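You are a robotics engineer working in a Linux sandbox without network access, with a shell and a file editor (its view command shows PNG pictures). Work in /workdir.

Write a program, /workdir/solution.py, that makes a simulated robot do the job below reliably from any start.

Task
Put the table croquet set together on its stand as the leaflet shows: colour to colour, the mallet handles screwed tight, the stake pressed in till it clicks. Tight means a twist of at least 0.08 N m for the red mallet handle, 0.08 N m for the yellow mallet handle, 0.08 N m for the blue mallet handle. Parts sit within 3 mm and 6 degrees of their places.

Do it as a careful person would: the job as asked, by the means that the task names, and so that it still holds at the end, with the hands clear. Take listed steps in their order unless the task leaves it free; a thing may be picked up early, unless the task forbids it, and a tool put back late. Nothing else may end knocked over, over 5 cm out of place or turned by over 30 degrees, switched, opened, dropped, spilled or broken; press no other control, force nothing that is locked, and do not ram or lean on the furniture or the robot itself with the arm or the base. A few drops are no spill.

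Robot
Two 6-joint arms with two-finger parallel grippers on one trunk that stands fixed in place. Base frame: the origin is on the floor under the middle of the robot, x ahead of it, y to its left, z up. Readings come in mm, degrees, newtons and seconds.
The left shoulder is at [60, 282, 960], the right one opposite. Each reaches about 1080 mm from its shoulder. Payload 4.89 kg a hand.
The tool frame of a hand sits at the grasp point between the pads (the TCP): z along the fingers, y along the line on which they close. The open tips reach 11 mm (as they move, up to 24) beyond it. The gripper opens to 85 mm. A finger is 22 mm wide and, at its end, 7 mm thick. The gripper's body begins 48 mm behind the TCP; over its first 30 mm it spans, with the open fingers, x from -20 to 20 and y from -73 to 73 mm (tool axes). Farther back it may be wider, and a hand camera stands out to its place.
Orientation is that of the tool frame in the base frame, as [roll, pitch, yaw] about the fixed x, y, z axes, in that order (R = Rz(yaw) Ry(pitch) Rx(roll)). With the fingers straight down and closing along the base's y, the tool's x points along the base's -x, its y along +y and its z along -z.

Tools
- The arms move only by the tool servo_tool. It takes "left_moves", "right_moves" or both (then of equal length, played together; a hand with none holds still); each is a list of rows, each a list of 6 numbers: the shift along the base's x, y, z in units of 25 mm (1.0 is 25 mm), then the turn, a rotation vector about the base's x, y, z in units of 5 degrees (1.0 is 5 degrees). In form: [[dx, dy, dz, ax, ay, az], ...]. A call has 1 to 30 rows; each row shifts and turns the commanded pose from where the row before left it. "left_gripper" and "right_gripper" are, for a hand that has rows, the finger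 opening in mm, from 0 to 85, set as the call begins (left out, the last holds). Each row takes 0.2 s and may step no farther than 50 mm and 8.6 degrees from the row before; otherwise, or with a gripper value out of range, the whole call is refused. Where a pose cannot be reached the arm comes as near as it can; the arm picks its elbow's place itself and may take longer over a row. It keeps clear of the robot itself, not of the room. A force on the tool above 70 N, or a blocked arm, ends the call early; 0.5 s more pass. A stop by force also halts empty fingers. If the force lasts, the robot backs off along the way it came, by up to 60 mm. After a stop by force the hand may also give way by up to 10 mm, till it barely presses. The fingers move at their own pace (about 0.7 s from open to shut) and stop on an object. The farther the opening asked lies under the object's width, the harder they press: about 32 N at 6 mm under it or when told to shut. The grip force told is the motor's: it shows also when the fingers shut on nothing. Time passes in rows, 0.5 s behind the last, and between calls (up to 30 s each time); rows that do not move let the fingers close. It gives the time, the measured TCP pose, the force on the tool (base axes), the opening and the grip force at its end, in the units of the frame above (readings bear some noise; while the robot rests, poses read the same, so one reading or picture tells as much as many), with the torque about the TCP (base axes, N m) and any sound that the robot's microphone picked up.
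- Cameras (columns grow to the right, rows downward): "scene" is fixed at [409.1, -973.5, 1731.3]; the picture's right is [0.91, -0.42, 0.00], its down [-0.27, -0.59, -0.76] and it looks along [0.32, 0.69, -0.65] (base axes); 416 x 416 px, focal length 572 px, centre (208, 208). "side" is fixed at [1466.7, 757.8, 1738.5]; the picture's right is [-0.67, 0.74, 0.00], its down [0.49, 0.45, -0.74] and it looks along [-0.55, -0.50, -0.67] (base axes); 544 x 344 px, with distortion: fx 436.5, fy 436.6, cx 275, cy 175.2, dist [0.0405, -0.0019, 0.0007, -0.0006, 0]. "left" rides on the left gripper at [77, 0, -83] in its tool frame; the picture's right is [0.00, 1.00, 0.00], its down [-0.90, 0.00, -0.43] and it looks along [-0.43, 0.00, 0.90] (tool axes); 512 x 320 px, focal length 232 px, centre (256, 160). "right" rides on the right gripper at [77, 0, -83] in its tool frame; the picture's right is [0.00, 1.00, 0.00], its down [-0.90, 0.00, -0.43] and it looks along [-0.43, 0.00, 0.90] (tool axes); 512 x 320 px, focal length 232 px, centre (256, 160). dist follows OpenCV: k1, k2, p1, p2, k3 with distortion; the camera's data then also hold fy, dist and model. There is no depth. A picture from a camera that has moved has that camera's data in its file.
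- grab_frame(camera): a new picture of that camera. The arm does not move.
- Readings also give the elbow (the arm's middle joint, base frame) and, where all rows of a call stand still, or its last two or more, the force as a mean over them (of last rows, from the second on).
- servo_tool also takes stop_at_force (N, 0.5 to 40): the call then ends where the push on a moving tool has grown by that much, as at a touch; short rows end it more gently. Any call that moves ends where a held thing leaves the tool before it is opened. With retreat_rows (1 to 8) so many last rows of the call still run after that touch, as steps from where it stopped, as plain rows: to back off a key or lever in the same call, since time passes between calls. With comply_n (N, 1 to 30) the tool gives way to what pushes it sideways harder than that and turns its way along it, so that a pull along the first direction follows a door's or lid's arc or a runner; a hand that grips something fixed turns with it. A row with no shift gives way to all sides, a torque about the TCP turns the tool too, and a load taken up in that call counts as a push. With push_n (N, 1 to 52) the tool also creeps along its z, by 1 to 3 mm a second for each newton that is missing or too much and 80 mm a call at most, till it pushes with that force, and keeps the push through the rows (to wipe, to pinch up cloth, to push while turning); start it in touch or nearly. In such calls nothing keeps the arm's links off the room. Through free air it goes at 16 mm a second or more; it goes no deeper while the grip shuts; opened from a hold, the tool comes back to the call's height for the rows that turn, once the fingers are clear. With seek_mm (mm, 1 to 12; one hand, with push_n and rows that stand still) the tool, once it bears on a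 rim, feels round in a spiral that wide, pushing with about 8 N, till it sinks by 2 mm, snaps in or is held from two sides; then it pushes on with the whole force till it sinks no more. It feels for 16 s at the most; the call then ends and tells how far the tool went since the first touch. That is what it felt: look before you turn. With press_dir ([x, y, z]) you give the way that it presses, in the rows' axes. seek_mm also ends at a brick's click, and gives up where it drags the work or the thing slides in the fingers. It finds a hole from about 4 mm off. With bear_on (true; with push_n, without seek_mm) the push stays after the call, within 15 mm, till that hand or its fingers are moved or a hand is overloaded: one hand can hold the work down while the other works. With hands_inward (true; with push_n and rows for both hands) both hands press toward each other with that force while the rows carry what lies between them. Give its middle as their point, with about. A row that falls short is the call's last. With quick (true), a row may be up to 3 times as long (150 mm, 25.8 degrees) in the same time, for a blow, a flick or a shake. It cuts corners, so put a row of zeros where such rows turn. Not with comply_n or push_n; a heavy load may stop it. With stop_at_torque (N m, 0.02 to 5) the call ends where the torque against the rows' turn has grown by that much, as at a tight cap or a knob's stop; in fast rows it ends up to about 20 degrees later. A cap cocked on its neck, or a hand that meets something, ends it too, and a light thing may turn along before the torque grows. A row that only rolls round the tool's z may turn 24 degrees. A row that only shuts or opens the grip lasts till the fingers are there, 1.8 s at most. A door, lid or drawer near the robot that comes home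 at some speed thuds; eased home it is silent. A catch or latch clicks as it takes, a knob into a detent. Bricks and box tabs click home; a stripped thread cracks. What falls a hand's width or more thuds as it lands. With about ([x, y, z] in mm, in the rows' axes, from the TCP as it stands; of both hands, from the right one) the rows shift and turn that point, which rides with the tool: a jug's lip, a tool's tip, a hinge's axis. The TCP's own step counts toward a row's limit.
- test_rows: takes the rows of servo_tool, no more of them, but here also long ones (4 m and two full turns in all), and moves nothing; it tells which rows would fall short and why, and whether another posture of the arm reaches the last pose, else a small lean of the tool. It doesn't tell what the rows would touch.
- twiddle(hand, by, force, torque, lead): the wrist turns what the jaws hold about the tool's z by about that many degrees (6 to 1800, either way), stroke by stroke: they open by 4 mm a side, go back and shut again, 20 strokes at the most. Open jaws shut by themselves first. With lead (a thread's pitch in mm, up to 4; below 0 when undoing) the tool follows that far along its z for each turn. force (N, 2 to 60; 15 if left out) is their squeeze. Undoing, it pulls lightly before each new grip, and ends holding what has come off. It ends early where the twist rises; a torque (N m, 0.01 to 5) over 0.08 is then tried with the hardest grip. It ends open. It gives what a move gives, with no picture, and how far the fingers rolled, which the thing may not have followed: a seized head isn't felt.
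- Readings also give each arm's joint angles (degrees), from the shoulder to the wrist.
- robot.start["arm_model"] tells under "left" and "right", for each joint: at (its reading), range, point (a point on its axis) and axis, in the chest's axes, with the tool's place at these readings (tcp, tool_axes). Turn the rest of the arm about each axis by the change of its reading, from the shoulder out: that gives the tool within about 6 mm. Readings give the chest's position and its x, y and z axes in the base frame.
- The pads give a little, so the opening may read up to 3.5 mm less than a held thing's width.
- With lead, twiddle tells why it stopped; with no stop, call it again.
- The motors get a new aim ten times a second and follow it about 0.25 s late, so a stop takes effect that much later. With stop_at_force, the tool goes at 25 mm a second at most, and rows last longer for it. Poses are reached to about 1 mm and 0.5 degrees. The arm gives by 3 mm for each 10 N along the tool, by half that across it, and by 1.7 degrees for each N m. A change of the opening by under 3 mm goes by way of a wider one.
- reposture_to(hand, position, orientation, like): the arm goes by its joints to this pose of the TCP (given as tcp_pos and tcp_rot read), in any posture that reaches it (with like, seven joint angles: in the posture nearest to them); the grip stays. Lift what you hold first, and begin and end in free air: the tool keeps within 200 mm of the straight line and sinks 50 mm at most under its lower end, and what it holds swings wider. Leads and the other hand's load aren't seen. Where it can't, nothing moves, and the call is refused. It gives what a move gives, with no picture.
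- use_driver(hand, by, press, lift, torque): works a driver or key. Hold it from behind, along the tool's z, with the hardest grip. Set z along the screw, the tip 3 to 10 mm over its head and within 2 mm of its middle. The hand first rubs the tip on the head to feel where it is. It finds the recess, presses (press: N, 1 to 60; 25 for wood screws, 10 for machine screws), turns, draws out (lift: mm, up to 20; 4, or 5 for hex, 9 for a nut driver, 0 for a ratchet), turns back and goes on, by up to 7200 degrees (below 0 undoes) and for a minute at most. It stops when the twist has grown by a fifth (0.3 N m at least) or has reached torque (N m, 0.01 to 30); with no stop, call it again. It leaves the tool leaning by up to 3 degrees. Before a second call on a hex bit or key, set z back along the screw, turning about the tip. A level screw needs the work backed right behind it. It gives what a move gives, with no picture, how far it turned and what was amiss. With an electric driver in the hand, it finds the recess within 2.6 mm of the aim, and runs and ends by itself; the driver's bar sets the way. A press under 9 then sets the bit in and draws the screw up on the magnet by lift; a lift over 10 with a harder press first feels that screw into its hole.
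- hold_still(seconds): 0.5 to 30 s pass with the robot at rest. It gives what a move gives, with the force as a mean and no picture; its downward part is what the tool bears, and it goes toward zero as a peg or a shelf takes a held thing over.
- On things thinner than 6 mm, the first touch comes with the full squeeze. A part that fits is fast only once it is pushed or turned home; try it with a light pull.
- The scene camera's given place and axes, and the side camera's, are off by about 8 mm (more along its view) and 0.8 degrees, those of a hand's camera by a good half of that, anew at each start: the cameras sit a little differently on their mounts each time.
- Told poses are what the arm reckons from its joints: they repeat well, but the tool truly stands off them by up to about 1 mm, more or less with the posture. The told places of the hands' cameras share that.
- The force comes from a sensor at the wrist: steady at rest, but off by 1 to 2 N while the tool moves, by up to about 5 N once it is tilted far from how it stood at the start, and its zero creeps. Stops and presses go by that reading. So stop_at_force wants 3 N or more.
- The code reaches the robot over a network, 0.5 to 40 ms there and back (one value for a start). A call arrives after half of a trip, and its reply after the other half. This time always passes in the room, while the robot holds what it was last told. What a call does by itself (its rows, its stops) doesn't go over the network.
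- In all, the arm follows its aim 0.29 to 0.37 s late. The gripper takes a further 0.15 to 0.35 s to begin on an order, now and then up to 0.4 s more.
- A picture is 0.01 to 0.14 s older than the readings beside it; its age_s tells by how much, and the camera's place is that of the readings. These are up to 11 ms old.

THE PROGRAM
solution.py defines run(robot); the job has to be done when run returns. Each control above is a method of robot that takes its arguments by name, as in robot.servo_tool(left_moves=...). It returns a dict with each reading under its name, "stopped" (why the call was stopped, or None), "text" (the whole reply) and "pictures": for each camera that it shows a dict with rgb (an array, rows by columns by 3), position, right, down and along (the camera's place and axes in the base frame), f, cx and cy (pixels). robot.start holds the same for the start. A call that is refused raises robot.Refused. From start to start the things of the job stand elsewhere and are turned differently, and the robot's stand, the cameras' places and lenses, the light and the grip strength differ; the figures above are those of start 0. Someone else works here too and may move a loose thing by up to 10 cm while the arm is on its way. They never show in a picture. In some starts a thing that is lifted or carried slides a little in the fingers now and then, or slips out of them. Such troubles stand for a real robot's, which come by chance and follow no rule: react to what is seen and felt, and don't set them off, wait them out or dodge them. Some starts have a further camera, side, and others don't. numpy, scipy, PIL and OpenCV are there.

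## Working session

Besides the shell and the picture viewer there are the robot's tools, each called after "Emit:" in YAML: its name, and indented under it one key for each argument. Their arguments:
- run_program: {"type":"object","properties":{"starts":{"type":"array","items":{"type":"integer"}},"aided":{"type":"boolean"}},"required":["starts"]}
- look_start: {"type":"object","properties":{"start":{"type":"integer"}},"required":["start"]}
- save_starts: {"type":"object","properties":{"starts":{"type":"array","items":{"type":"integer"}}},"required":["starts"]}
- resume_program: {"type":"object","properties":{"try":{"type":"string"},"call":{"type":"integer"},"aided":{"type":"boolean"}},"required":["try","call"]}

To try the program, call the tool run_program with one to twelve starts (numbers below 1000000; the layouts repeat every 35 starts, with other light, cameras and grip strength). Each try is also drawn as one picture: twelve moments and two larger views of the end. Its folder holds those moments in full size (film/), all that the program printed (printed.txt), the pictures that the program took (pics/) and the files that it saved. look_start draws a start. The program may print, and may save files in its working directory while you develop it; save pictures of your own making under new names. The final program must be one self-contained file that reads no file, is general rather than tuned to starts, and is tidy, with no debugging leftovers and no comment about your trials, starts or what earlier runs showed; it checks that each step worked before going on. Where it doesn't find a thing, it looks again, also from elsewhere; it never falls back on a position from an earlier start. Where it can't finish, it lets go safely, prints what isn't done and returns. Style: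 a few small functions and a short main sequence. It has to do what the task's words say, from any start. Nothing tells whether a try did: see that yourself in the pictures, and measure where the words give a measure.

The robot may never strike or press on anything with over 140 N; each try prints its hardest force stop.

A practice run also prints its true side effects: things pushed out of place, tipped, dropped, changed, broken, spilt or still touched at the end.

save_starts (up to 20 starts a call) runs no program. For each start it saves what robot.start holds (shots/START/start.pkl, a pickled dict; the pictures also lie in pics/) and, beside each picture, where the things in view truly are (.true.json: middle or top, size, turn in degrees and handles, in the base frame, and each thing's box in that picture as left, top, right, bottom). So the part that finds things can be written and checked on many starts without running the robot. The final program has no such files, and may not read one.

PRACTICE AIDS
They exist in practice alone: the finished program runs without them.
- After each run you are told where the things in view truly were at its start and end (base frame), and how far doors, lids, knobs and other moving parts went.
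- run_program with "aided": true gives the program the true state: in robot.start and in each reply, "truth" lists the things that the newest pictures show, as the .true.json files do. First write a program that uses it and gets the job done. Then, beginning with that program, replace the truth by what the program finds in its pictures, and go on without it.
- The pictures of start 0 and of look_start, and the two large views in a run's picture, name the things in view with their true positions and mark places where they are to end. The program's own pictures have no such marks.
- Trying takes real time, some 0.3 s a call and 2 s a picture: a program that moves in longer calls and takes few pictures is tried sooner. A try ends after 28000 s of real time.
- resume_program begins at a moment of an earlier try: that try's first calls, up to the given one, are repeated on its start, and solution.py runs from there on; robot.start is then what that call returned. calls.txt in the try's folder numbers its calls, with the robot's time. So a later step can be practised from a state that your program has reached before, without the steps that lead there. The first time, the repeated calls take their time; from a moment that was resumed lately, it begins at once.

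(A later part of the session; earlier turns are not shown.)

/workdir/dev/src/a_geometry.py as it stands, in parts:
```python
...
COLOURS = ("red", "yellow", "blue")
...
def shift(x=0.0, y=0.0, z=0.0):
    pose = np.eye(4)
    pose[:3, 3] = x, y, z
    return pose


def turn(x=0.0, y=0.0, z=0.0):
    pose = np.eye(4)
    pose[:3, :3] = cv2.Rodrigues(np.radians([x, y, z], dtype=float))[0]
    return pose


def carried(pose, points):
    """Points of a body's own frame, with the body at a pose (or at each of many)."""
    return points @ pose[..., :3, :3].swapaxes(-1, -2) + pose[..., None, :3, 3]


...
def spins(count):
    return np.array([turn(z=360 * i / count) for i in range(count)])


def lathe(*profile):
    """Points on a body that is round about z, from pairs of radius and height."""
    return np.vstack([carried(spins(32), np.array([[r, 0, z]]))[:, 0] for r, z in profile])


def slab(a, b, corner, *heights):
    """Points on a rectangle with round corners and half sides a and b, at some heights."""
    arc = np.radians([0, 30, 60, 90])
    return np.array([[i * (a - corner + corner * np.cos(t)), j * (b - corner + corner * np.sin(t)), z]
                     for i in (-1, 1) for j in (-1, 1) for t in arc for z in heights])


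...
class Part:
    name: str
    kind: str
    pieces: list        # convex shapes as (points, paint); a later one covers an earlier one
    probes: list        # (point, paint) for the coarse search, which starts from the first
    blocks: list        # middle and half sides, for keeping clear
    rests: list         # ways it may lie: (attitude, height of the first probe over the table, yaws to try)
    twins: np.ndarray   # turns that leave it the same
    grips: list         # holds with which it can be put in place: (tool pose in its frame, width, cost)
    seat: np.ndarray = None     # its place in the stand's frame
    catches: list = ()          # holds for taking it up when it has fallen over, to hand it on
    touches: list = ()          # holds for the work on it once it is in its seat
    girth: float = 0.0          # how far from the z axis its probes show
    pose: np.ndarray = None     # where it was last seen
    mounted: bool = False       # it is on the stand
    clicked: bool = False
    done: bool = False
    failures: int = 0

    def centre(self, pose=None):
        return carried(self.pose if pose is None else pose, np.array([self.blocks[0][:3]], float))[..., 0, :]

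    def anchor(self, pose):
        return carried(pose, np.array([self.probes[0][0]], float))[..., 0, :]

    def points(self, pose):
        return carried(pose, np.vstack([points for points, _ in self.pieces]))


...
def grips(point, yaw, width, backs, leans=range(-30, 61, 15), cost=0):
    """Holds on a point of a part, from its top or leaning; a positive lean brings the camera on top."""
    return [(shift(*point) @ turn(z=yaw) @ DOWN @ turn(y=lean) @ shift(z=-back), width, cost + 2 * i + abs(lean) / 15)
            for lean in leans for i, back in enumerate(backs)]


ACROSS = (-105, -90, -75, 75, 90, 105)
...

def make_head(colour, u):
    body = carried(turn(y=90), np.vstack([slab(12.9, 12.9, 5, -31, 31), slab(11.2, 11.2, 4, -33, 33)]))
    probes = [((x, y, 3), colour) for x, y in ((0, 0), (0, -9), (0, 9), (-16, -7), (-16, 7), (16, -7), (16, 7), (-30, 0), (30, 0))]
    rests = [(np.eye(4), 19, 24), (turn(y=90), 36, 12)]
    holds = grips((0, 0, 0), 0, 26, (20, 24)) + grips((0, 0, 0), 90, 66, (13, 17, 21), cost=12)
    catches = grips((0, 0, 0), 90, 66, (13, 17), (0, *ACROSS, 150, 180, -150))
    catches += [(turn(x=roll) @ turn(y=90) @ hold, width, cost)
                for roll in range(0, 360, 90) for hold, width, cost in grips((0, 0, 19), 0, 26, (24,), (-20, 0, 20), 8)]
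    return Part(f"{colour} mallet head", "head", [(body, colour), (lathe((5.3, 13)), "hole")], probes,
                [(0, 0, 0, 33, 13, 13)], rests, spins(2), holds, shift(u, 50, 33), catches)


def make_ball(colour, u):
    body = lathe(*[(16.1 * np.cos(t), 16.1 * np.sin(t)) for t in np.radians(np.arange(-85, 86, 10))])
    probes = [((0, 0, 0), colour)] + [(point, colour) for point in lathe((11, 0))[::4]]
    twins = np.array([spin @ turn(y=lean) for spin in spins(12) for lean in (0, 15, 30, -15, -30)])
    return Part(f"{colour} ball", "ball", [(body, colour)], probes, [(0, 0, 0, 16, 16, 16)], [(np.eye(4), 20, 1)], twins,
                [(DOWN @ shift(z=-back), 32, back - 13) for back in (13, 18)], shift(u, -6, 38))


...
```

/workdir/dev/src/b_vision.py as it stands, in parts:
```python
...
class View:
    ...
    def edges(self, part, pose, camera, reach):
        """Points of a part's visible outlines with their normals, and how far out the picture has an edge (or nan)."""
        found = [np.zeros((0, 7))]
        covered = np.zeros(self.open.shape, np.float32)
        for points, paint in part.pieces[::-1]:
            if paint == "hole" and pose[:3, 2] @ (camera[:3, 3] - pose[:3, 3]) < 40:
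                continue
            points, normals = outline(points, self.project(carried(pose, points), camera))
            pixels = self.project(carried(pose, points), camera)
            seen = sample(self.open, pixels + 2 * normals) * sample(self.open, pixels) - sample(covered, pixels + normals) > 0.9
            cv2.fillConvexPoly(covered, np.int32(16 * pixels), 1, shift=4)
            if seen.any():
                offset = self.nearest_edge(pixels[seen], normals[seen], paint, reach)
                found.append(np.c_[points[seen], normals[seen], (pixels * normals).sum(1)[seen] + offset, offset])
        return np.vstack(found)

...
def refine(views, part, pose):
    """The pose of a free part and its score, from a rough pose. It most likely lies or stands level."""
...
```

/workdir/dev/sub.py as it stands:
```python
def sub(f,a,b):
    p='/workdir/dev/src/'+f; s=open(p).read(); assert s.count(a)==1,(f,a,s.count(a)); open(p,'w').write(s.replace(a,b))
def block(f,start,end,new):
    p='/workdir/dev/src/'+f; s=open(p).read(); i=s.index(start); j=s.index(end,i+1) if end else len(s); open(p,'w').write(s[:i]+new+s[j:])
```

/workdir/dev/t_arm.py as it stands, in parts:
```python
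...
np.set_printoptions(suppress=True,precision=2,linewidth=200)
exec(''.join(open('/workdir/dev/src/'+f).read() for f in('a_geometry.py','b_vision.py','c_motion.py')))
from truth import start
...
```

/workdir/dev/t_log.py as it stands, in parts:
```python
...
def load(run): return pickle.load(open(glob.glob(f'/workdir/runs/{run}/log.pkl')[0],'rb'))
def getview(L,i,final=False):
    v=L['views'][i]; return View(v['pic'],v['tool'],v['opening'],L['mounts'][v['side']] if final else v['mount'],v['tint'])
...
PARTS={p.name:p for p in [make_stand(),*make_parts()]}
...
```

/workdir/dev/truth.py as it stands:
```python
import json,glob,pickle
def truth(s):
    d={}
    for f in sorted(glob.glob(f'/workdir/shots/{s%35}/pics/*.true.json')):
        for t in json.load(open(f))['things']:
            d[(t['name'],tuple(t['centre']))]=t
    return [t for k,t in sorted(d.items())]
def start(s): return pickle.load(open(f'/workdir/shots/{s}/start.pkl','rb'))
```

```bash
cd /workdir/dev; cat tail_log.py; echo ------; cat tail_job.py; echo ------; cat tail_rdrop.py; echo ------; cat tail_only.py; echo -----; cat build.py sub.py; echo ----; cat t_log.py; echo ---; cat hv.py; cat t8.py; cat g.sh f.sh
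```

```text
# ---- DEV logging
import pickle as _pk, time as _time, traceback as _tb
np.set_printoptions(suppress=True, precision=1, linewidth=220)
_LOG = dict(views=[], notes=[]); _F = open('dev.log', 'w', buffering=1); _T0 = _time.time()
def note(*a): print(*a, file=_F)
class Spy:
    def __init__(s, robot): s.robot, s.start, s.Refused, s.n, s.truth = robot, robot.start, robot.Refused, 0, robot.start.get('truth')
    def __getattr__(s, name):
        def call(**kw):
            s.n += 1
            try: r = getattr(s.robot, name)(**kw)
            except s.robot.Refused as e: note('   REFUSED', name, e); raise
            h = kw.get('hand') or kw.get('camera') or ('left' if 'left_moves' in kw else 'right')
            if name == 'grab_frame':
                s.truth = r.get('truth'); note(f'   #{s.n} pic {len(_LOG["views"])} {h}')
            else:
                opt = {k: (len(v) if 'moves' in k else round(v, 2) if isinstance(v, float) else v) for k, v in kw.items() if k != 'hand'}
                extra = [l[:200] for l in r['text'].split('\n') if l and not l.startswith(('t:', 'left_', 'right_', 'chest', 'left joints', 'right joints'))]
                note(f'   #{s.n} t{r["t"]:.0f}', '' if name == 'servo_tool' else name, *[f'{k}={v}'.replace('left_', 'L').replace('right_', 'R') for k, v in opt.items()], '->', r[h + '_tcp_pos'], [round(x) for x in r[h + '_tcp_rot']], 'F', r[h + '_force'], 'o', r[h + '_opening'], *extra)
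            return r
        return call
_view = Arm.view
def _logged_view(self):
    v = _view(self)
    pic = self.readings['pictures'][self.side]
    v.index = len(_LOG['views'])
    _LOG['views'].append(dict(pic={k: pic[k] for k in ('rgb', 'position', 'right', 'down', 'along', 'f', 'cx', 'cy')}, tool=self.pose, opening=self.opening, mount=self.mount, tint=self.tint, side=self.side,
                              truth=self.robot.truth, load=self.load and (self.load[0].name, self.load[1]), poses={p.name: p.pose for p in [_B[0].stand, *_B[0].parts]}))
    return v
Arm.view = _logged_view
_B = []
_init = Bench.__init__
def _bench_init(self, robot): _init(self, robot); _B.append(self)
Bench.__init__ = _bench_init
def logged(main):
    def run(robot):
        try: main(Spy(robot))
        except _Abort: pass
        except Exception: note(_tb.format_exc()); print(_tb.format_exc()[-600:])
        finally:
            note('real time', round(_time.time() - _T0), 'cpu', round(_time.process_time()))
            _LOG['mounts'] = {a.side: a.mount for a in _B[0].arms}
            _pk.dump(_LOG, open('log.pkl', 'wb'))
    return run
------
def _tname(part): return {'ball': part.name.replace('ball', 'croquet ball'), 'hoop': 'wire hoop', 'stake': 'striped stake', 'stand': 'croquet stand'}.get(part.kind, part.name)
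def _err(part, pose=None):
    pose = part.pose if pose is None else pose
    if pose is None: return 'NONE'
    T = _B[0].left.robot.truth; c = part.centre(pose) + (0, 0, 8 * (part.kind == 'stand')); C = [t for t in T or [] if t['name'] == _tname(part)]
    tilt = round(float(angle(pose[:3, 2], UP)), 1)
    if not C: return f'at {c} tilt {tilt}'
    t = min(C, key=lambda t: norm(c - t['centre'])); yaw = (np.degrees(np.arctan2(pose[1, 0], pose[0, 0])) - t['yaw'] + 90) % 180 - 90
    return f'at {c.round()} err {c - t["centre"]}' + (f' tilt {tilt}/{t["tilt"]}' if part.kind not in ('ball', 'stand') else '') + (f' dyaw {yaw:.1f}' if part.kind in ('head', 'hoop', 'stand') else '')
_scores = []
_likeliest = likeliest
def likeliest(views, part, poses, *m):
    r = _likeliest(views, part, poses, *m); _scores.append(round(float(r[1]), 2)); return r
def _wrap(name, after):
    f = globals()[name]
    def g(*a, **k):
        n = len(_scores); t = _time.process_time()
        try: r = f(*a, **k)
        except Trouble as e: note(name, 'TROUBLE', e, _scores[n:][-8:]); raise
        s = after(r, _scores[n:], *a)
        if s: note(name, s, f'[{_time.process_time() - t:.1f}s]' if _time.process_time() - t > 2 else '')
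        return r
    globals()[name] = g
_wrap('see', lambda r, s, b, v, p: f'{p.name} {s} {_err(p)}')
_wrap('see_load', lambda r, s, a, v: f'{s} {_err(a.load[0])} hold {a.load[1][:3, 3]}')
_wrap('search', lambda r, s, b, v, p: f'{p.name} {s} ' + ('' if r[0] is None else str(p.centre(r[0]).round()) + ' tilt %.0f' % angle(r[0][:3, 2], UP)))
_wrap('calibrate', lambda r, s, b, a, f: f'{a.side} {a.mount[:3, 3]} {step(np.eye(4), a.mount)[1].round(2).tolist()}')
_wrap('plan', lambda r, s, b, p, g: f'{p.name} {r[0].side} hold {r[1][:3, 3]} z {r[1][:3, 2].round(2).tolist()} w {r[2]} o {r[3]}' if r else f'{p.name} NO PLAN of {len(g)}')
_wrap('leg_tip', lambda r, s, v, p: f'{r}')
_wrap('hold_out', lambda r, s, b, g, w: f'{g.side} {g.pose[:3, 3]} z {g.pose[:3, 2].round(2).tolist()}')
_wrap('study', lambda r, s, b, v, p: (b.holder() or fallen(b, p)) and f'{p.name} {_err(p)}')
_wrap('locate', lambda r, s, b, p: f'{p.name} {_err(p)}')
_wrap('grasp', lambda r, s, b, p, g: f'{p.name} tare {r[2]:.1f} o {r[0].opening}')
_wrap('put_down', lambda r, s, b, a: f'{a.side}')
_wrap('best_slide', lambda r, s, b, p: f'{len(r) and step(b.stand.pose, r[-1])}')
_wrap('in_seat', lambda r, s, b, v, p: (r[1] > 0.2 or p.mounted) and f'{p.name} {s} {(inv(b.seat(p)) @ r[0])[:3, 3]} lean {np.degrees((inv(b.seat(p)) @ r[0])[1, 2]):.1f} {_err(p, r[0])}')
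class _Abort(Exception): pass
_fails = []
_MAXFAIL = 5
def _count(name):
    f = globals()[name]
    def g(bench, part):
        note('=====', name, getattr(part, 'name', ''), 'real', round(_time.time() - _T0))
        try: f(bench, part)
        except Trouble as e:
            note('FAILED', e); _fails.append(e)
            if len(_fails) >= _MAXFAIL: print('ABORT', e); raise _Abort()
            raise
    globals()[name] = g
_count('install'); _count('survey'); _count('recover')
run = logged(run)
_wrap('sound', lambda r, s, b, a: f'hold {a.load[1][:3, 3]}')
------
_follow = Arm.follow
_PENDING = None
def _drop_follow(self, poses, opening=None, **options):
    global _PENDING
    if _PENDING is None:
        rng = np.random.default_rng(int(abs(self.robot.start['left_tcp_pos'][0]) * 10) + _SEED)
        _PENDING = {n: int(rng.integers(3, 30)) for n in _DROP}; note('DROPS', _PENDING)
    if self.load and self.load[0].name in _PENDING:
        name = self.load[0].name
        if _PENDING[name] < len(poses) or 'stop_at_force' in options:
            k = _PENDING.pop(name) * ('stop_at_force' not in options)
            if k: _follow(self, poses[:k], opening, **options)
            note('INJECT drop', name, self.pose[:3, 3]); self.load = None
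            _follow(self, poses[k:k + 3 * ('stop_at_force' not in options)] if 'stop_at_force' not in options else [self.pose], self.opening + 8); self.grip(0)
            raise Trouble('it slipped out of the fingers')
        _PENDING[name] -= len(poses)
    return _follow(self, poses, opening, **options)
Arm.follow = _drop_follow
_next_part = next_part
def next_part(bench):
    heads = {p.name.split()[0]: p.done for p in bench.parts if p.kind == 'head'}
    return next((p for p in bench.parts if p.name in _NAMES and not p.done and p.failures < PATIENCE and (p.kind != 'handle' or heads[p.name.split()[0]])), None)
def inspect(bench): pass
def _noscrew(bench, part): pass
FINISH['handle'] = _noscrew
PATIENCE = 4
_MAXFAIL = 40
_SEED = 0
_NAMES = ('red mallet head', 'yellow mallet head', 'blue mallet head', 'red ball', 'blue ball', 'red mallet handle', 'yellow mallet handle', 'hoop 1', 'hoop 3', 'stake')
_DROP = _NAMES
------
_next_part = next_part
def next_part(bench):
    return next((p for p in bench.parts if p.kind in _KINDS and not p.done and p.failures < PATIENCE), None)
_KINDS = ('hoop',)
-----
import sys,glob
src=''.join(open(f).read() for f in sorted(glob.glob('/workdir/dev/src/*.py')))
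for t in sys.argv[1:]: src+='\n\n'+open('/workdir/dev/'+t).read()
compile(src,'solution.py','exec')
open('/workdir/solution.py','w').write(src); print(src.count('\n'),'lines')
def sub(f,a,b):
    p='/workdir/dev/src/'+f; s=open(p).read(); assert s.count(a)==1,(f,a,s.count(a)); open(p,'w').write(s.replace(a,b))
def block(f,start,end,new):
    p='/workdir/dev/src/'+f; s=open(p).read(); i=s.index(start); j=s.index(end,i+1) if end else len(s); open(p,'w').write(s[:i]+new+s[j:])
----
import sys,time,pickle,glob
import numpy as np
np.set_printoptions(suppress=True,precision=1,linewidth=200,legacy='1.25')
exec(''.join(open(f).read() for f in sorted(glob.glob('/workdir/dev/src/*.py'))))
from mont import mont
def load(run): return pickle.load(open(glob.glob(f'/workdir/runs/{run}/log.pkl')[0],'rb'))
def getview(L,i,final=False):
    v=L['views'][i]; return View(v['pic'],v['tool'],v['opening'],L['mounts'][v['side']] if final else v['mount'],v['tint'])
def draw(v,items,scale=2,dim=True):
    im=v.rgb*(0.6+0.4*v.open[...,None]) if dim else v.rgb.copy()
    im=cv2.resize(im.clip(0,255).astype(np.uint8),None,fx=scale,fy=scale,interpolation=cv2.INTER_CUBIC)
    for part,pose in items:
        for P,_ in part.pieces:
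            h=cv2.convexHull(v.project(carried(pose,P)).astype(np.float32)); cv2.polylines(im,[np.int32(((h+.5)*scale-.5).clip(-2000,4000)*16)],True,(255,0,255),1,cv2.LINE_AA,4)
    return im
def paints(v):
    P=v.paint; im=np.zeros(v.rgb.shape)
    for k,c in dict(table=(0,70,0),wood=(60,30,0),pale=(200,140,100),red=(255,0,0),yellow=(255,255,0),blue=(0,60,255),white=(255,255,255)).items():
        m=P[k][...,None]; im=im*(1-m)+m*c
    return im.astype(np.uint8)
def alltruth(L,idx=None):
    d={}
    for i,v in enumerate(L['views']):
        if idx is None or i in idx:
            for t in v['truth'] or []: d[(t['name'],tuple(t['centre']))]=t
    return list(d.values())
def tname(part): return {'ball':part.name.replace('ball','croquet ball'),'hoop':'wire hoop','stake':'striped stake','stand':'croquet stand'}.get(part.kind,part.name)
def terr(part,pose,T):
    c=part.centre(pose)+(0,0,8*(part.kind=='stand')); C=[t for t in T if t['name']==tname(part)]
    if not C: return None,None
    t=min(C,key=lambda t:norm(c-t['centre'])); return c-t['centre'],t
PARTS={p.name:p for p in [make_stand(),*make_parts()]}
def crop(v,items,point,r=70,scale=3,h=None):
    c=v.project(np.array([point],float))[0]; h=h or r; x,y=int(np.clip(c[0],r,512-r)),int(np.clip(c[1],h,320-h))
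    return draw(v,items,scale,False)[scale*(y-h):scale*(y+h),scale*(x-r):scale*(x+r)]
---
from t5 import *
import os
from PIL import Image
# hv.py name run:i ... : crops round the true place, with the pose that the program had after that picture
name=sys.argv[1]; ims=[]; Ls={}
for a in sys.argv[2:]:
    r,i=a.split(':'); i=int(i); L=Ls.setdefault(r,None) or load(r); Ls[r]=L; v=getview(L,i); Rr=L['views'][i]; p=PARTS[name]
    pose=L['views'][min(i+1,len(L['views'])-1)]['poses'][name]
    T=[t for t in Rr['truth'] if t['name']==tname(p)]
    c=min(T,key=lambda t:norm(t['centre']-p.centre(pose if pose is not None else Rr['tool'])))['centre'] if T else p.centre(pose)
    im=crop(v,[(p,pose)] if pose is not None and 'n' not in os.environ else [],c,int(os.environ.get('r',60)),int(os.environ.get('k',3))); cv2.putText(im,a[-7:],(3,16),0,0.5,(255,255,255),1); ims.append(im)
while len(ims)%4: ims.append(0*ims[0])
Image.fromarray(np.vstack([np.hstack(ims[k:k+4]) for k in range(0,len(ims),4)])).save('/tmp/a.png')
# heads lying in their cradles: does see() find them from a rough pose?
from t5 import *
rng=np.random.default_rng(0); res=[]
for run in sys.argv[1:]:
    L=load(run)
    for i,Rr in enumerate(L['views']):
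        if Rr['tool'][2,3]>950 or Rr['load']: continue
        b=true_bench(L,i)
        if b is None: continue
        for p,h in zip(b.parts[:3],b.parts[6:9]):
            if p.mounted and not h.mounted and norm((b.seat(p)[:3,3]-Rr['tool'][:3,3])[:2])<30:
                v=getview(L,i); b.set_stand(refine([v.without(b.known())],b.stand,b.stand.pose)[0])
                seat=b.seat(p); p.mounted=False
                for k in range(2):
                    p.pose=seat@shift(rng.uniform(-14,14),rng.uniform(-4,4),rng.uniform(0,5))@turn(z=rng.uniform(-4,4))
                    try: see(b,v,p); e,t=terr(p,p.pose,Rr['truth']); res.append((p.name[0],round(norm(e),1),round(angle(p.pose[:3,2],UP))))
                    except Trouble: res.append((p.name[0],99,0))
                p.mounted=True; p.pose=seat
print(res); print(np.mean([r[1]<4 and r[2]<5 for r in res]),len(res))
#!/bin/bash
# g.sh run 'part name' : the lines of that part's installs, compact
awk -v p="$2" '/^===== install/{on=index($0,p)>0} on && ($0!~/^   #/ || $0~/stopped|thud|pic/) && ($0!~/^(search|in_seat)/ || index($0,p)>0) && $0!~/^see stand|^calibrate|^===== (survey|recover)|^leg_tip/ {print NR": "$0}' /workdir/runs/$1/dev.log | sed 's/np.float64//g; s/array//g; s/mallet //; s/  */ /g; s/\[ /[/g; s/, /,/g; s/stop_at_force/sf/; s/moves=//; s/gripper=/g/; s/stopped in row.*force on the tool changed.*/STOP/; s/stopped in row.*left the tool.*/LEFT/' | awk '/ pic [0-9]+/{p=p" "$4; next} {if(p!=""){printf "(pic%s) ",p; p=""} print}' | uniq -f1 | cut -c1-${W:-170}
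#!/bin/bash
# f.sh run range [quiet]
sed -n "$2p" /workdir/runs/$1/dev.log | sed 's/np.float64//g; s/array//g; s/mallet //; s/  */ /g; s/\[ /[/g; s/, /,/g; s/stop_at_force/sf/; s/moves=//; s/gripper=/g/' | awk -v q="$3" 'q==""||$0!~/^ #/||$0~/pic|stop|heard|twiddle/' | cut -c1-${W:-170}; echo
```

```bash
cd /workdir/dev; cat t5.py; ls /workdir/runs | tail -30; W=150 ./g.sh 033_start237 'yellow mallet head' | head -60
```

```text
from t_log import *
from truth import start
class R: start=start(0)
def bench_at(L,i):
    b=Bench(R); Rr=L['views'][i]
    for p in [b.stand,*b.parts]: p.pose=Rr['poses'][p.name]
    return b
def true_bench(L,i):
    """bench with the stand fitted and only really mounted parts known"""
    b=bench_at(L,i); T=L['views'][i]['truth']; st=[t for t in T if t['name']=='croquet stand']
    if not st or b.stand.pose is None: return None
    S=shift(*st[0]['centre'][:2],740)@turn(z=st[0]['yaw']); b.stand.pose=S
    for p in b.parts:
        e,t=terr(p,S@p.seat,T); p.mounted=e is not None and norm(e[:2])<4.5 and abs(e[2])<(11 if p.kind=='handle' else 3); p.t=t
        p.pose=S@p.seat@shift(z=-e[2]*(p.kind=='handle')) if p.mounted else None; p.e=e
    return b
if __name__=='__main__':
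    L=load(sys.argv[1]); res={}; ss=[]
    for i,Rr in enumerate(L['views']):
        if Rr['tool'][2,3]>1075 or Rr['load']: continue
        b=true_bench(L,i)
        if b is None: continue
        v=getview(L,i)
        near=[p for p in b.parts if norm((b.seat(p)[:3,3]-v.tool[:3,3])[:2])<30]
        if not near: continue
        pose,sc=refine([v.without(b.known())],b.stand,b.stand.pose); ss.append(round(sc,2)); b.set_stand(pose)
        for p in b.parts:
            if norm((b.seat(p)[:3,3]-v.tool[:3,3])[:2])>100: continue
            pose,sc=in_seat(b,[v],p); loc=inv(b.seat(p))@pose
            x='%.2f'%sc
            if p.mounted and p.kind=='hoop': x+='(%.1f/%d)'%(np.degrees(loc[1,2]),p.t['tilt'])
            if p.mounted and p.kind=='handle': x+='(z%.0f/%.0f)'%(loc[2,3],-p.e[2])
            if p.mounted and p in near or not p.mounted: res.setdefault((p.kind,p.mounted),[]).append(x)
    print('stand',ss)
    for k,x in sorted(res.items()): print(k,' '.join(x if k[1] else sorted(x)[-8:]))
026_start118
026_start154
027_start114
027_start116
027_start41
027_start6
028_start36
028_start40
029_start37
029_start40
030_start214
030_start220
030_start222
030_start225
030_start226
030_start228
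030_start229
030_start230
030_start231
030_start232
030_start234
030_start235
031_start220
031_start229
032_start220
032_start229
033_start236
033_start237
033_start238
033_start239
342: ===== install yellow head real 514
343: plan yellow head left hold [0. 4.4 16.4] z [-0.0,-0.26,-0.97] w 66 o 84 
(pic 52) 346: see yellow head [0.84] at [634. 502. 758.] err [-0.2 0.1 -0.4] tilt 6.6/14 dyaw 3.1 
350: grasp yellow head tare -0.6 o 68.0 
354: INJECT drop yellow head [715. 278.2 826.9]
357: FAILED it slipped out of the fingers
(pic 53 54 55 56 57 58) 380: search yellow head [0.74,0.46,0.25,0.73,0.31,0.32] [718. 245. 760.] tilt 11 
393: ===== install yellow head real 578
394: plan yellow head left hold [0. -0. 24.] z [-0.0,0.0,-1.0] w 26 o 44 
(pic 59) 397: see yellow head [0.78] at [719. 245. 759.] err [0.6 -0.3 -0.5] tilt 11.2/12 dyaw -0.2 
401: grasp yellow head tare 0.6 o 26.0 
(pic 60) 406: see_load [0.59] at [800. 58. 818.] err [0.3 0. -0.7] tilt 0.3/2 dyaw 0.1 hold [-0. 0.2 24.2] 
(pic 61) 416: in_seat yellow head [0.48] [0.3 -0.1 -0.1] lean 0.0 at [802. 59. 773.] err [0.2 -0.3 -0.1] tilt 0.0/0 dyaw -0.2 
```

```bash
cd /workdir/dev; W=170 ./g.sh 033_start237 'red mallet head' | head -70;  W=170 ./g.sh 033_start237 'blue mallet head' | head -70
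```

```text
1: ===== install red head real 0
3: DROPS {'red head': 19,'yellow mallet head': 14,'blue mallet head': 11,'red ball': 14,'blue ball': 21,'red mallet handle': 18,'yellow mallet handle': 23,'hoop 1': 17,'h
(pic 0 1 2 3 4 5 6 7 8 9) 46: search red head [0.59,0.27,0.4,0.47,0.27,0.24] [901. 417. 759.] tilt 0 
60: plan red head left hold [0. -0. 24.] z [-0.0,0.0,-1.0] w 26 o 44 
(pic 10) 63: see red head [0.62] at [901. 415. 758.] err [0.9 -0.8 -2.8] tilt 0.0/0 dyaw 0.2 
67: grasp red head tare -0.7 o 26.0 
72: INJECT drop red head [827.6 84.7 838.5]
75: FAILED it slipped out of the fingers
(pic 11 12 13 14 15 16) 96: search red head [0.41,0.53,0.34,0.29,0.2,0.35] [854. 83. 776.] tilt 0 
110: ===== install red head real 188
111: plan red head left hold [-0. 0. 24.] z [0.0,0.0,-1.0] w 26 o 44 
(pic 17) 114: search red head [0.51,0.14,0.18,0.16,0.29,0.28] [856. 78. 770.] tilt 0 
115: see red head [0.39,0.51,0.14,0.18,0.16,0.29,0.28] at [856. 78. 770.] err [1.8 -5.1 -5.9] tilt 0.0/90 dyaw 0.0 
116: study red head at [856. 78. 770.] err [1.8 -5.1 -5.9] tilt 90.0/90 dyaw 0.0 
117: plan red head left hold [0. 17. -0.] z [-0.0,-1.0,0.0] w 66 o 74 
(pic 18) 120: study red head at [858. 75. 770.] err [4.3 -7.8 -5.9] tilt 90.0/90 dyaw 0.2 
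122: #53 t145 L4 sf=6 -> [858.6,74.8,799.8] [180,0,-167] F [1.0,0.0,2.0] o 74.8 STOP
(pic 19) 127: search red head [0.4,0.61,0.29,0.26,0.23,0.32] [851. 89. 794.] tilt 90 
128: see red head [0.52,0.4,0.61,0.29,0.26,0.23,0.32] at [851. 89. 794.] err [-3. 5.5 17.9] tilt 89.9/90 dyaw -0.5 
(pic 20) 131: search red head [0.62,0.19,0.16,0.0,0.0,0.01] [854. 83. 772.] tilt 0 
132: see red head [0.28,0.62,0.19,0.16,0.0,0.0,0.01] at [854. 83. 772.] err [0.3 -0.2 -3.5] tilt 0.0/90 dyaw 2.2 
133: locate red head at [856. 85. 765.] err [2.1 1.5 -10.6] tilt 5.6/90 dyaw 3.7 
134: plan red head left hold [-6.2 0. 23.2] z [0.26,0.0,-0.97] w 26 o 44 
(pic 21) 138: see red head [0.68] at [854. 78. 764.] err [0.5 -4.9 -11.9] tilt 5.6/90 dyaw -1.0 
139: study red head at [854. 78. 764.] err [0.5 -4.9 -11.9] tilt 174.4/90 dyaw -1.0 
140: plan red head left hold [0. 0. -17.] z [-0.0,-0.0,1.0] w 66 o 74 
(pic 22) 143: study red head at [859. 77. 764.] err [5.2 -5.9 -11.8] tilt 174.4/90 dyaw -0.9 
145: #66 t171 L5 sf=6 -> [862.5,75.6,796.8] [176,-3,-168] F [0.2,-0.8,3.0] o 74.8 STOP
148: grasp TROUBLE the fingers did not close on it [0.28,0.62,0.19,0.16,0.0,0.0,0.01,0.68]
149: FAILED the fingers did not close on it
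(pic 23 24 25 26 27 28) 171: search red head [0.49,0.5,0.35,0.36,0.27,0.31] [855. 84. 774.] tilt 0 
185: ===== install red head real 277
186: plan red head left hold [-0. 0. 24.] z [0.0,0.0,-1.0] w 26 o 44 
(pic 29) 189: search red head [0.5,0.26,0.43,0.22,0.28,0.26] [854. 83. 771.] tilt 24 
190: see red head [0.5,0.5,0.26,0.43,0.22,0.28,0.26] at [854. 83. 770.] err [-0. -0.1 -5.6] tilt 23.3/90 dyaw -0.3 
191: study red head at [854. 83. 770.] err [-0. -0.1 -5.6] tilt 94.4/90 dyaw -0.3 
192: plan red head left hold [-41.6 -8.2 -0. ] z [0.94,0.34,0.0] w 26 o 34 
(pic 30) 196: study red head at [854. 83. 770.] err [-0. 0.1 -5.7] tilt 94.4/90 dyaw -0.3 
200: grasp red head tare 0.4 o 26.4 
203: plan red head right hold [-0. 0. 24.] z [0.0,0.0,-1.0] w 26 o 44 
(pic 31) 206: see_load [0.56] at [733. 23. 919.] err [6.6 -0.2 -1.8] tilt 34.9/34 dyaw 32.3 hold [-42.2 -9.3 0.4] 
207: hold_out left [710.9 53. 941.2] z [0.61,-0.64,-0.46] 
208: plan red head right hold [-0. 0. 24.] z [0.0,0.0,-1.0] w 26 o 44 
(pic 32) 211: study red head at [732. 23. 919.] err [6.4 -0.5 -2. ] tilt 145.1/34 dyaw 32.4 
212: plan red head NO PLAN of 24 
213: plan red head right hold [-6.2 0. 23.2] z [0.26,0.0,-0.97] w 26 o 44 
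(pic 33) 217: see_load [0.48] at [733. -52. 860.] err [-5.5 -1.5 -3.9] tilt 55.1/124 dyaw -30.8 hold [-42.7 9.1 -0.3] 
218: hold_out left [734.2 -25.9 895.4] z [-0.18,-0.55,-0.82] 
219: plan red head right hold [-6.2 0. 23.2] z [0.26,-0.0,-0.97] w 26 o 44 
(pic 34) 222: study red head at [733. -52. 860.] err [-5.1 -1.5 -3.8] tilt 105.8/124 dyaw -30.9 
223: plan red head NO PLAN of 24 
224: plan red head right hold [-12. 0. 20.8] z [0.5,-0.0,-0.87] w 26 o 44 
(pic 35) 228: see_load [0.48] at [729. -62. 830.] err [-0.3 -10. -12.9] tilt 83.4/100 dyaw 85.7 hold [-53.4 -0.3 -13. ] 
229: hold_out left [727. -40.5 880.7] z [-0.04,-0.52,-0.85] 
230: plan red head right hold [-6.2 0. 23.2] z [0.26,0.0,-0.97] w 26 o 44 
(pic 36) 233: study red head at [729. -61. 831.] err [0.4 -9. -11.9] tilt 83.3/100 dyaw 85.7 
237: grasp red head tare -2.1 o 26.0 
(pic 37) 244: see_load [0.35] at [802. -33. 811.] err [-0.8 7.9 -0.9] tilt 1.3/90 dyaw 1.5 hold [-1.8 -0.8 29.9] 
(pic 38) 248: see_load [0.41] at [802. -29. 818.] err [-0.8 7.9 -0.8] tilt 0.1/90 dyaw 1.2 hold [-1.4 -0.7 29.9] 
251: #118 t293 R8 sf=8 -> [802.5,-30.4,813.3] [180,16,-91] F [0.9,-0.2,0.6] o 26.0 STOP
(pic 39) 255: see_load [0.41] at [802. -29. 818.] err [-0.3 6.5 -0.6] tilt 0.5/91 dyaw 0.9 hold [-1.1 -0.5 29.8] 
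258: #123 t299 R8 sf=8 -> [802.4,-28.3,812.7] [180,16,-91] F [0.2,-0.6,0.5] o 26.0 STOP
(pic 40) 262: see_load [0.43] at [802. -29. 817.] err [-0. 6.1 -0.6] tilt 0.2/91 dyaw -0.1 hold [-0.4 -0.5 30.1] 
266: #129 t307 R8 sf=8 -> [802.4,-30.7,811.8] [180,16,-91] F [1.1,0.1,-0.3] o 26.0 STOP
(pic 41) 270: see_load [0.48] at [803. -29. 818.] err [-0.4 5.7 -1.5] tilt 0.3/91 dyaw 0.8 hold [-0. -0.4 30.4] 
275: #136 t316 R8 sf=8 -> [801.2,-29.2,810.6] [180,17,-91] F [2.1,-0.4,-0.1] o 26.0 STOP
(pic 42) 279: see_load [0.43] at [802. -29. 818.] err [-0.2 5.1 -1.1] tilt 0.2/91 dyaw 0.8 hold [0.3 -0.3 30.4] 
284: #143 t325 R8 sf=8 -> [803.1,-28.1,810.9] [179,16,-91] F [0.1,-0.7,1.7] o 26.0 STOP
286: FAILED it did not go in
(pic 43) 291: ===== install red head real 460
417: ===== install blue head real 621
418: plan blue head left hold [-0. 0. 24.] z [0.0,0.0,-1.0] w 26 o 44 
(pic 62) 421: see blue head [0.63] at [604. 194. 752.] err [0. -1. -0.9] tilt 0.0/0 dyaw -0.7 
425: grasp blue head tare 0.3 o 26.0 
429: INJECT drop blue head [758.8 158.2 837.1]
432: FAILED it slipped out of the fingers
(pic 63 64 65 66 67 68) 455: search blue head [0.46,0.36,0.26,0.28,0.3,0.24] [736. 143. 754.] tilt 0 
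467: ===== install blue head real 677
468: plan blue head left hold [-0. 0. 24.] z [0.0,0.0,-1.0] w 26 o 44 
(pic 69) 471: search blue head [0.41,0.55,0.31,0.11,0.35,0.3] [737. 137. 753.] tilt 0 
472: see blue head [0.51,0.41,0.55,0.31,0.11,0.35,0.3] at [737. 142. 752.] err [-0.4 -0.9 -0.7] tilt 0.0/90 dyaw -0.3 
473: study blue head at [737. 142. 752.] err [-0.4 -0.9 -0.7] tilt 180.0/90 dyaw -0.3 
474: plan blue head left hold [0. 0. -13.] z [-0.0,-0.0,1.0] w 66 o 74 
(pic 70) 477: study blue head at [737. 143. 752.] err [0.1 -0.1 -0.6] tilt 179.9/90 dyaw -0.3 
481: grasp blue head tare -0.6 o 66.0 
484: plan blue head right hold [12. -0. 20.8] z [-0.5,0.0,-0.87] w 26 o 44 
(pic 71) 487: see_load [0.59] at [673. -231. 941.] err [0.4 1. -1.1] tilt 96.1/73 dyaw -0.7 hold [-0. 0.8 -13.6] 
488: hold_out left [666.1 -219.6 942.6] z [0.49,-0.87,-0.11] 
489: plan blue head right hold [12. -0. 20.8] z [-0.5,0.0,-0.87] w 26 o 44 
(pic 72) 492: study blue head at [673. -230. 941.] err [-0.1 1.5 -0.7] tilt 96.1/73 dyaw -0.8 
496: grasp blue head tare -0.7 o 26.0 
(pic 73) 502: see_load [0.34] at [804. 151. 817.] err [-0.1 3. -2.6] tilt 0.4/90 dyaw 0.3 hold [-15.2 -0.6 22.2] 
(pic 74) 506: see_load [0.3] at [802. 147. 818.] err [-0.5 3.6 -3. ] tilt 0.4/90 dyaw 0.6 hold [-15.8 -0.5 22.3] 
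509: #253 t565 R8 sf=8 -> [802.4,130.2,801.8] [-180,30,-90] F [1.4,-0.6,1.6] o 25.5 STOP
(pic 75) 514: in_seat blue head [0.35] [0. 0. 0.] lean -0.0 at [803. 146. 773.] err [0.5 3.1 -5. ] tilt 0.0/90 dyaw -0.4 
515: FAILED it does not sit in its place
(pic 76 77 78 79 80 81) 540: in_seat blue head [0.34] [0. -0.3 0. ] lean -0.0 at [801. 147. 773.] err [-0.5 3.6 -5. ] tilt 0.0/90 dyaw -0.0 
542: search blue head [0.35,0.27,0.29,0.41,0.3,0.31] [800. 128. 778.] tilt 0 
554: ===== install blue head real 802
555: plan blue head left hold [-0. 0. 24.] z [0.0,0.0,-1.0] w 26 o 44 
(pic 82) 561: grasp blue head tare -0.6 o 26.0 
565: #280 t634 L6 sf=4 -> [674.9,-0.7,777.2] [180,0,180] F [0.9,0.5,-0.6] o 26.0 STOP
568: put_down left 
(pic 83 84 85 86 87 88) 591: search blue head [0.63,0.36,0.21,0.47,0.35,0.25] [660. -0. 754.] tilt 0 
603: plan blue head left hold [0. -0. 24.] z [-0.0,0.0,-1.0] w 26 o 44 
(pic 89) 606: search blue head [0.53,0.57,0.32,0.13,0.08,0.29] [660. -0. 753.] tilt 0 
607: see blue head [0.52,0.53,0.57,0.32,0.13,0.08,0.29] at [660. -0. 753.] err [0.4 -0.4 0.2] tilt 0.0/90 dyaw 0.2 
608: study blue head at [660. -0. 753.] err [0.4 -0.4 0.2] tilt 90.0/90 dyaw 0.2 
609: plan blue head left hold [-0. -13. -0.] z [0.0,1.0,0.0] w 66 o 74 
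(pic 90) 612: study blue head at [660. -1. 753.] err [0.3 -0.5 0. ] tilt 89.9/90 dyaw 0.2 
616: grasp blue head tare -0.0 o 66.0 
619: plan blue head right hold [-6.2 0. 23.2] z [0.26,-0.0,-0.97] w 26 o 44 
(pic 91) 622: see_load [0.33] at [791. -22. 899.] err [0.7 -1.3 0.4] tilt 59.0/121 dyaw 0.0 hold [-0. -17.1 -1.2] 
623: hold_out left [779.3 -15. 910. ] z [0.66,-0.37,-0.66] 
624: plan blue head right hold [-6.2 0. 23.2] z [0.26,-0.0,-0.97] w 26 o 44 
(pic 92) 627: study blue head at [791. -21. 898.] err [0.7 0.2 -0.6] tilt 121.0/121 dyaw 0.0 
628: plan blue head NO PLAN of 19 
629: plan blue head right hold [-6.2 0. 23.2] z [0.26,0.0,-0.97] w 26 o 44 
(pic 93) 633: see_load [0.61] at [675. 21. 881.] err [0.4 1.2 -0.9] tilt 52.3/52 dyaw -0.6 hold [0.3 17.3 0.6] 
634: hold_out left [665.1 31.1 890.8] z [0.61,-0.59,-0.53] 
635: plan blue head right hold [12. 0. 20.8] z [-0.5,0.0,-0.87] w 26 o 44 
(pic 94) 638: study blue head at [676. 21. 882.] err [1.2 1.5 -0.4] tilt 52.3/52 dyaw -0.5 
642: grasp blue head tare -1.1 o 26.0 
(pic 95) 648: see_load [0.6] at [803. 149. 817.] err [-0.2 -0.7 -2.8] tilt 0.3/0 dyaw 0.2 hold [-12.7 0. 21. ] 
(pic 96) 652: see_load [0.62] at [801. 146. 818.] err [0.2 -1.4 -2.9] tilt 0.2/0 dyaw -0.2 hold [-12.6 0.2 21.1] 
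(pic 97) 660: in_seat blue head [0.75] [0.3 -0.5 0.1] lean -0.0 at [802. 147. 773.] err [0.2 -0.2 0.1] tilt 0.0/0 dyaw 0.1 
```

```bash
cd /workdir/dev; n=1 r=45 k=4 python3 hv.py 'red mallet head' 033_start237:10 033_start237:17 033_start237:19 033_start237:20 033_start237:21 033_start237:29 033_start237:30 033_start237:37; cp /tmp/a.png /tmp/b.png;  n=1 r=45 k=4 python3 hv.py 'blue mallet head' 033_start237:62 033_start237:69 033_start237:70 033_start237:73 033_start237:75 033_start237:89 033_start237:90 033_start237:97
```

```text
(no output)
```

View /tmp/b.png

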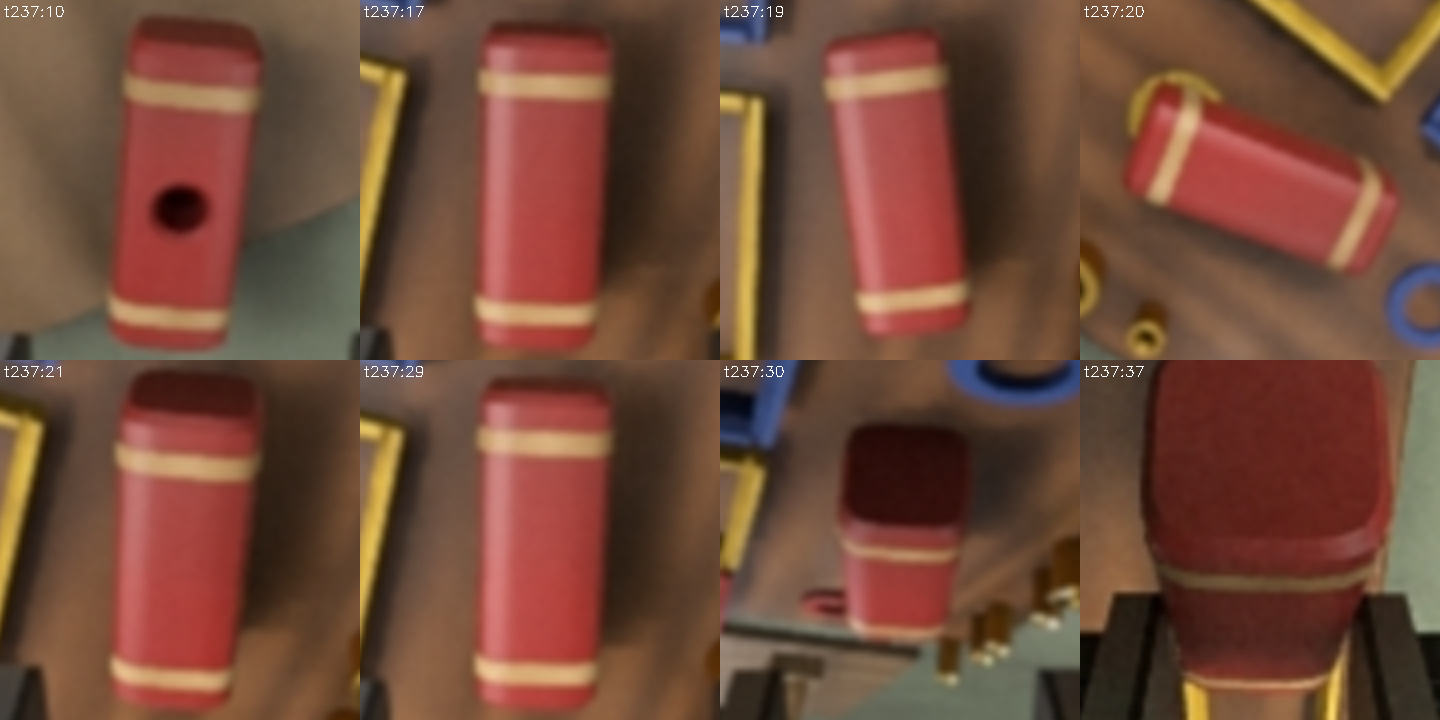

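View /tmp/a.png

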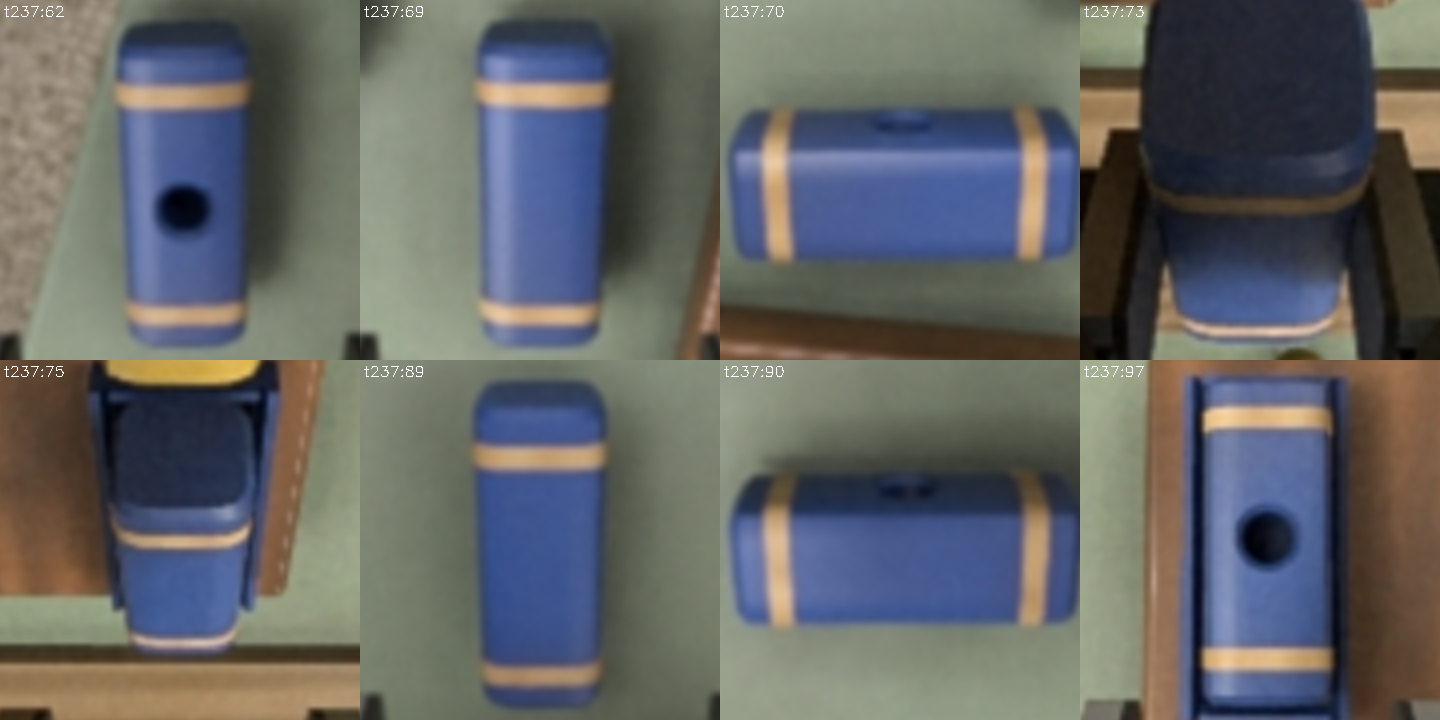

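```bash
cd /workdir/dev; cp -r src src_bak5; cat > t9.py <<'EOF'
# accuracy and score of head fits on logged close views, from perturbed starts
from t5 import *
rng=np.random.default_rng(0); res={}
for d in sorted(glob.glob('/workdir/runs/03[03]_*/log.pkl'))[::int(sys.argv[1]) if len(sys.argv)>1 else 1]:
    L=pickle.load(open(d,'rb'))
    for i,Rr in enumerate(L['views']):
        if Rr['load'] or i<10 or not Rr['truth']: continue
        v=None
        for c in COLOURS:
            p=PARTS[c+' mallet head']; T=[t for t in Rr['truth'] if t['name']==p.name]
            if not T: continue
            t=T[0]; dist=norm(np.array(t['centre'])-Rr['tool'][:3,3]); st=[s for s in Rr['truth'] if s['name']=='croquet stand']
            if t['centre'][2]>770 or t['centre'][2]<740: continue
            kind='near' if dist<130 else 'far' if Rr['tool'][2,3]>1075 and norm((np.array(t['centre'])-Rr['tool'][:3,3])[:2])<130 else None
            if not kind: continue
            v=v or getview(L,i)
            pose=shift(*t['centre'])@turn(z=t['yaw'])@shift(rng.uniform(-9,9),rng.uniform(-3,3),rng.uniform(-1,5))@turn(z=rng.uniform(-7,7))
            q,s=refine([v],p,pose); e=inv(shift(*t['centre'])@turn(z=t['yaw']))@q
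            res.setdefault(kind,[]).append((abs(e[0,3]),abs(e[1,3]),abs(e[2,3]),s,COLOURS.index(c)))
for k,r in res.items():
    r=np.array(r); print(k,len(r),'err50',np.median(r[:,:3],0),'err90',np.percentile(r[:,:3],90,0),'max',r[:,:3].max(0),'score 5/25/50',np.percentile(r[:,3],[5,25,50]).round(2).tolist(),[round(float(np.median(r[r[:,4]==c,3])),2) for c in range(3)])
EOF
python3 t9.py
python3 - <<'EOF'
from sub import *
sub('a_geometry.py','''    pieces: list        # convex shapes as (points, paint); a later one covers an earlier one
''','''    pieces: list        # convex shapes as (points, paint)
''')
sub('a_geometry.py','''    pose: np.ndarray = None     # where it was last seen
''','''    axis: int = 2               # along which its pieces are stacked
    pose: np.ndarray = None     # where it was last seen
''')
sub('a_geometry.py','''    def points(self, pose):
''','''    def in_sight(self, eye):
        """Its pieces as they cover each other, seen from a point of its frame: holes first, if they face that way."""
        def depth(piece):
            return -1 if piece[1] == "hole" else abs(eye - eye.clip(piece[0].min(0), piece[0].max(0)))[self.axis]
        return sorted((piece for piece in self.pieces if piece[1] != "hole" or eye[2] > 40), key=depth)

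    def points(self, pose):
''')
sub('b_vision.py','''        for points, paint in part.pieces[::-1]:
            if paint == "hole" and pose[:3, 2] @ (camera[:3, 3] - pose[:3, 3]) < 40:
                continue
''','''        for points, paint in part.in_sight((inv(pose) @ camera)[:3, 3]):
''')
block('a_geometry.py','def make_head','def make_ball','''def make_head(colour, u):
    def stretch(*ends):
        return carried(turn(y=90), np.vstack([slab(11.2, 11.2, 4, x) if abs(x) > 32 else slab(12.9, 12.9, 5, x) for x in ends]))

    pieces = [(stretch(-21.7, 21.7), colour), (lathe((5.3, 13)), "hole")]
    pieces += [piece for s in (-1, 1) for piece in ((stretch(21.7 * s, 26.3 * s), "pale"), (stretch(26.3 * s, 31 * s, 33 * s), colour))]
    probes = [((x, y, 3), colour) for x, y in ((0, 0), (0, -9), (0, 9), (-16, -7), (-16, 7), (16, -7), (16, 7), (-30, 0), (30, 0))]
    rests = [(np.eye(4), 19, 24), (turn(y=90), 36, 12)]
    holds = grips((0, 0, 0), 0, 26, (20, 24)) + grips((0, 0, 0), 90, 66, (13, 17, 21), cost=12)
    catches = grips((0, 0, 0), 90, 66, (13, 17), (0, *ACROSS, 150, 180, -150))
    catches += [(turn(x=roll) @ turn(y=90) @ hold, width, cost)
                for roll in range(0, 360, 90) for hold, width, cost in grips((0, 0, 19), 0, 26, (24,), (-20, 0, 20), 8)]
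    return Part(f"{colour} mallet head", "head", pieces, probes, [(0, 0, 0, 33, 13, 13)], rests, spins(2),
                holds, shift(u, 50, 33), catches, axis=0)


''')
EOF
python3 t9.py;  r=45 k=4 python3 hv.py 'red mallet head' 033_start237:10 033_start237:12 033_start239:10 033_start238:10
```

```text
near 88 err50 [0.6 0.4 0.9] err90 [6.4 1.1 2.8] max [16.4  2.6  4.6] score 5/25/50 [0.41, 0.52, 0.62] [0.6, 0.66, 0.6]
far 50 err50 [0.6 0.5 1.6] err90 [1.5 1.1 3.8] max [2.  1.6 4.7] score 5/25/50 [0.26, 0.65, 0.7] [0.67, 0.69, 0.7]
near 88 err50 [0.5 0.4 0.5] err90 [6.  1.1 2. ] max [10.9  2.9  4.4] score 5/25/50 [0.25, 0.49, 0.63] [0.64, 0.67, 0.56]
far 50 err50 [0.5 0.6 1.4] err90 [1.4 1.2 3.5] max [2.1 1.8 5.8] score 5/25/50 [0.36, 0.59, 0.66] [0.57, 0.73, 0.61]
```

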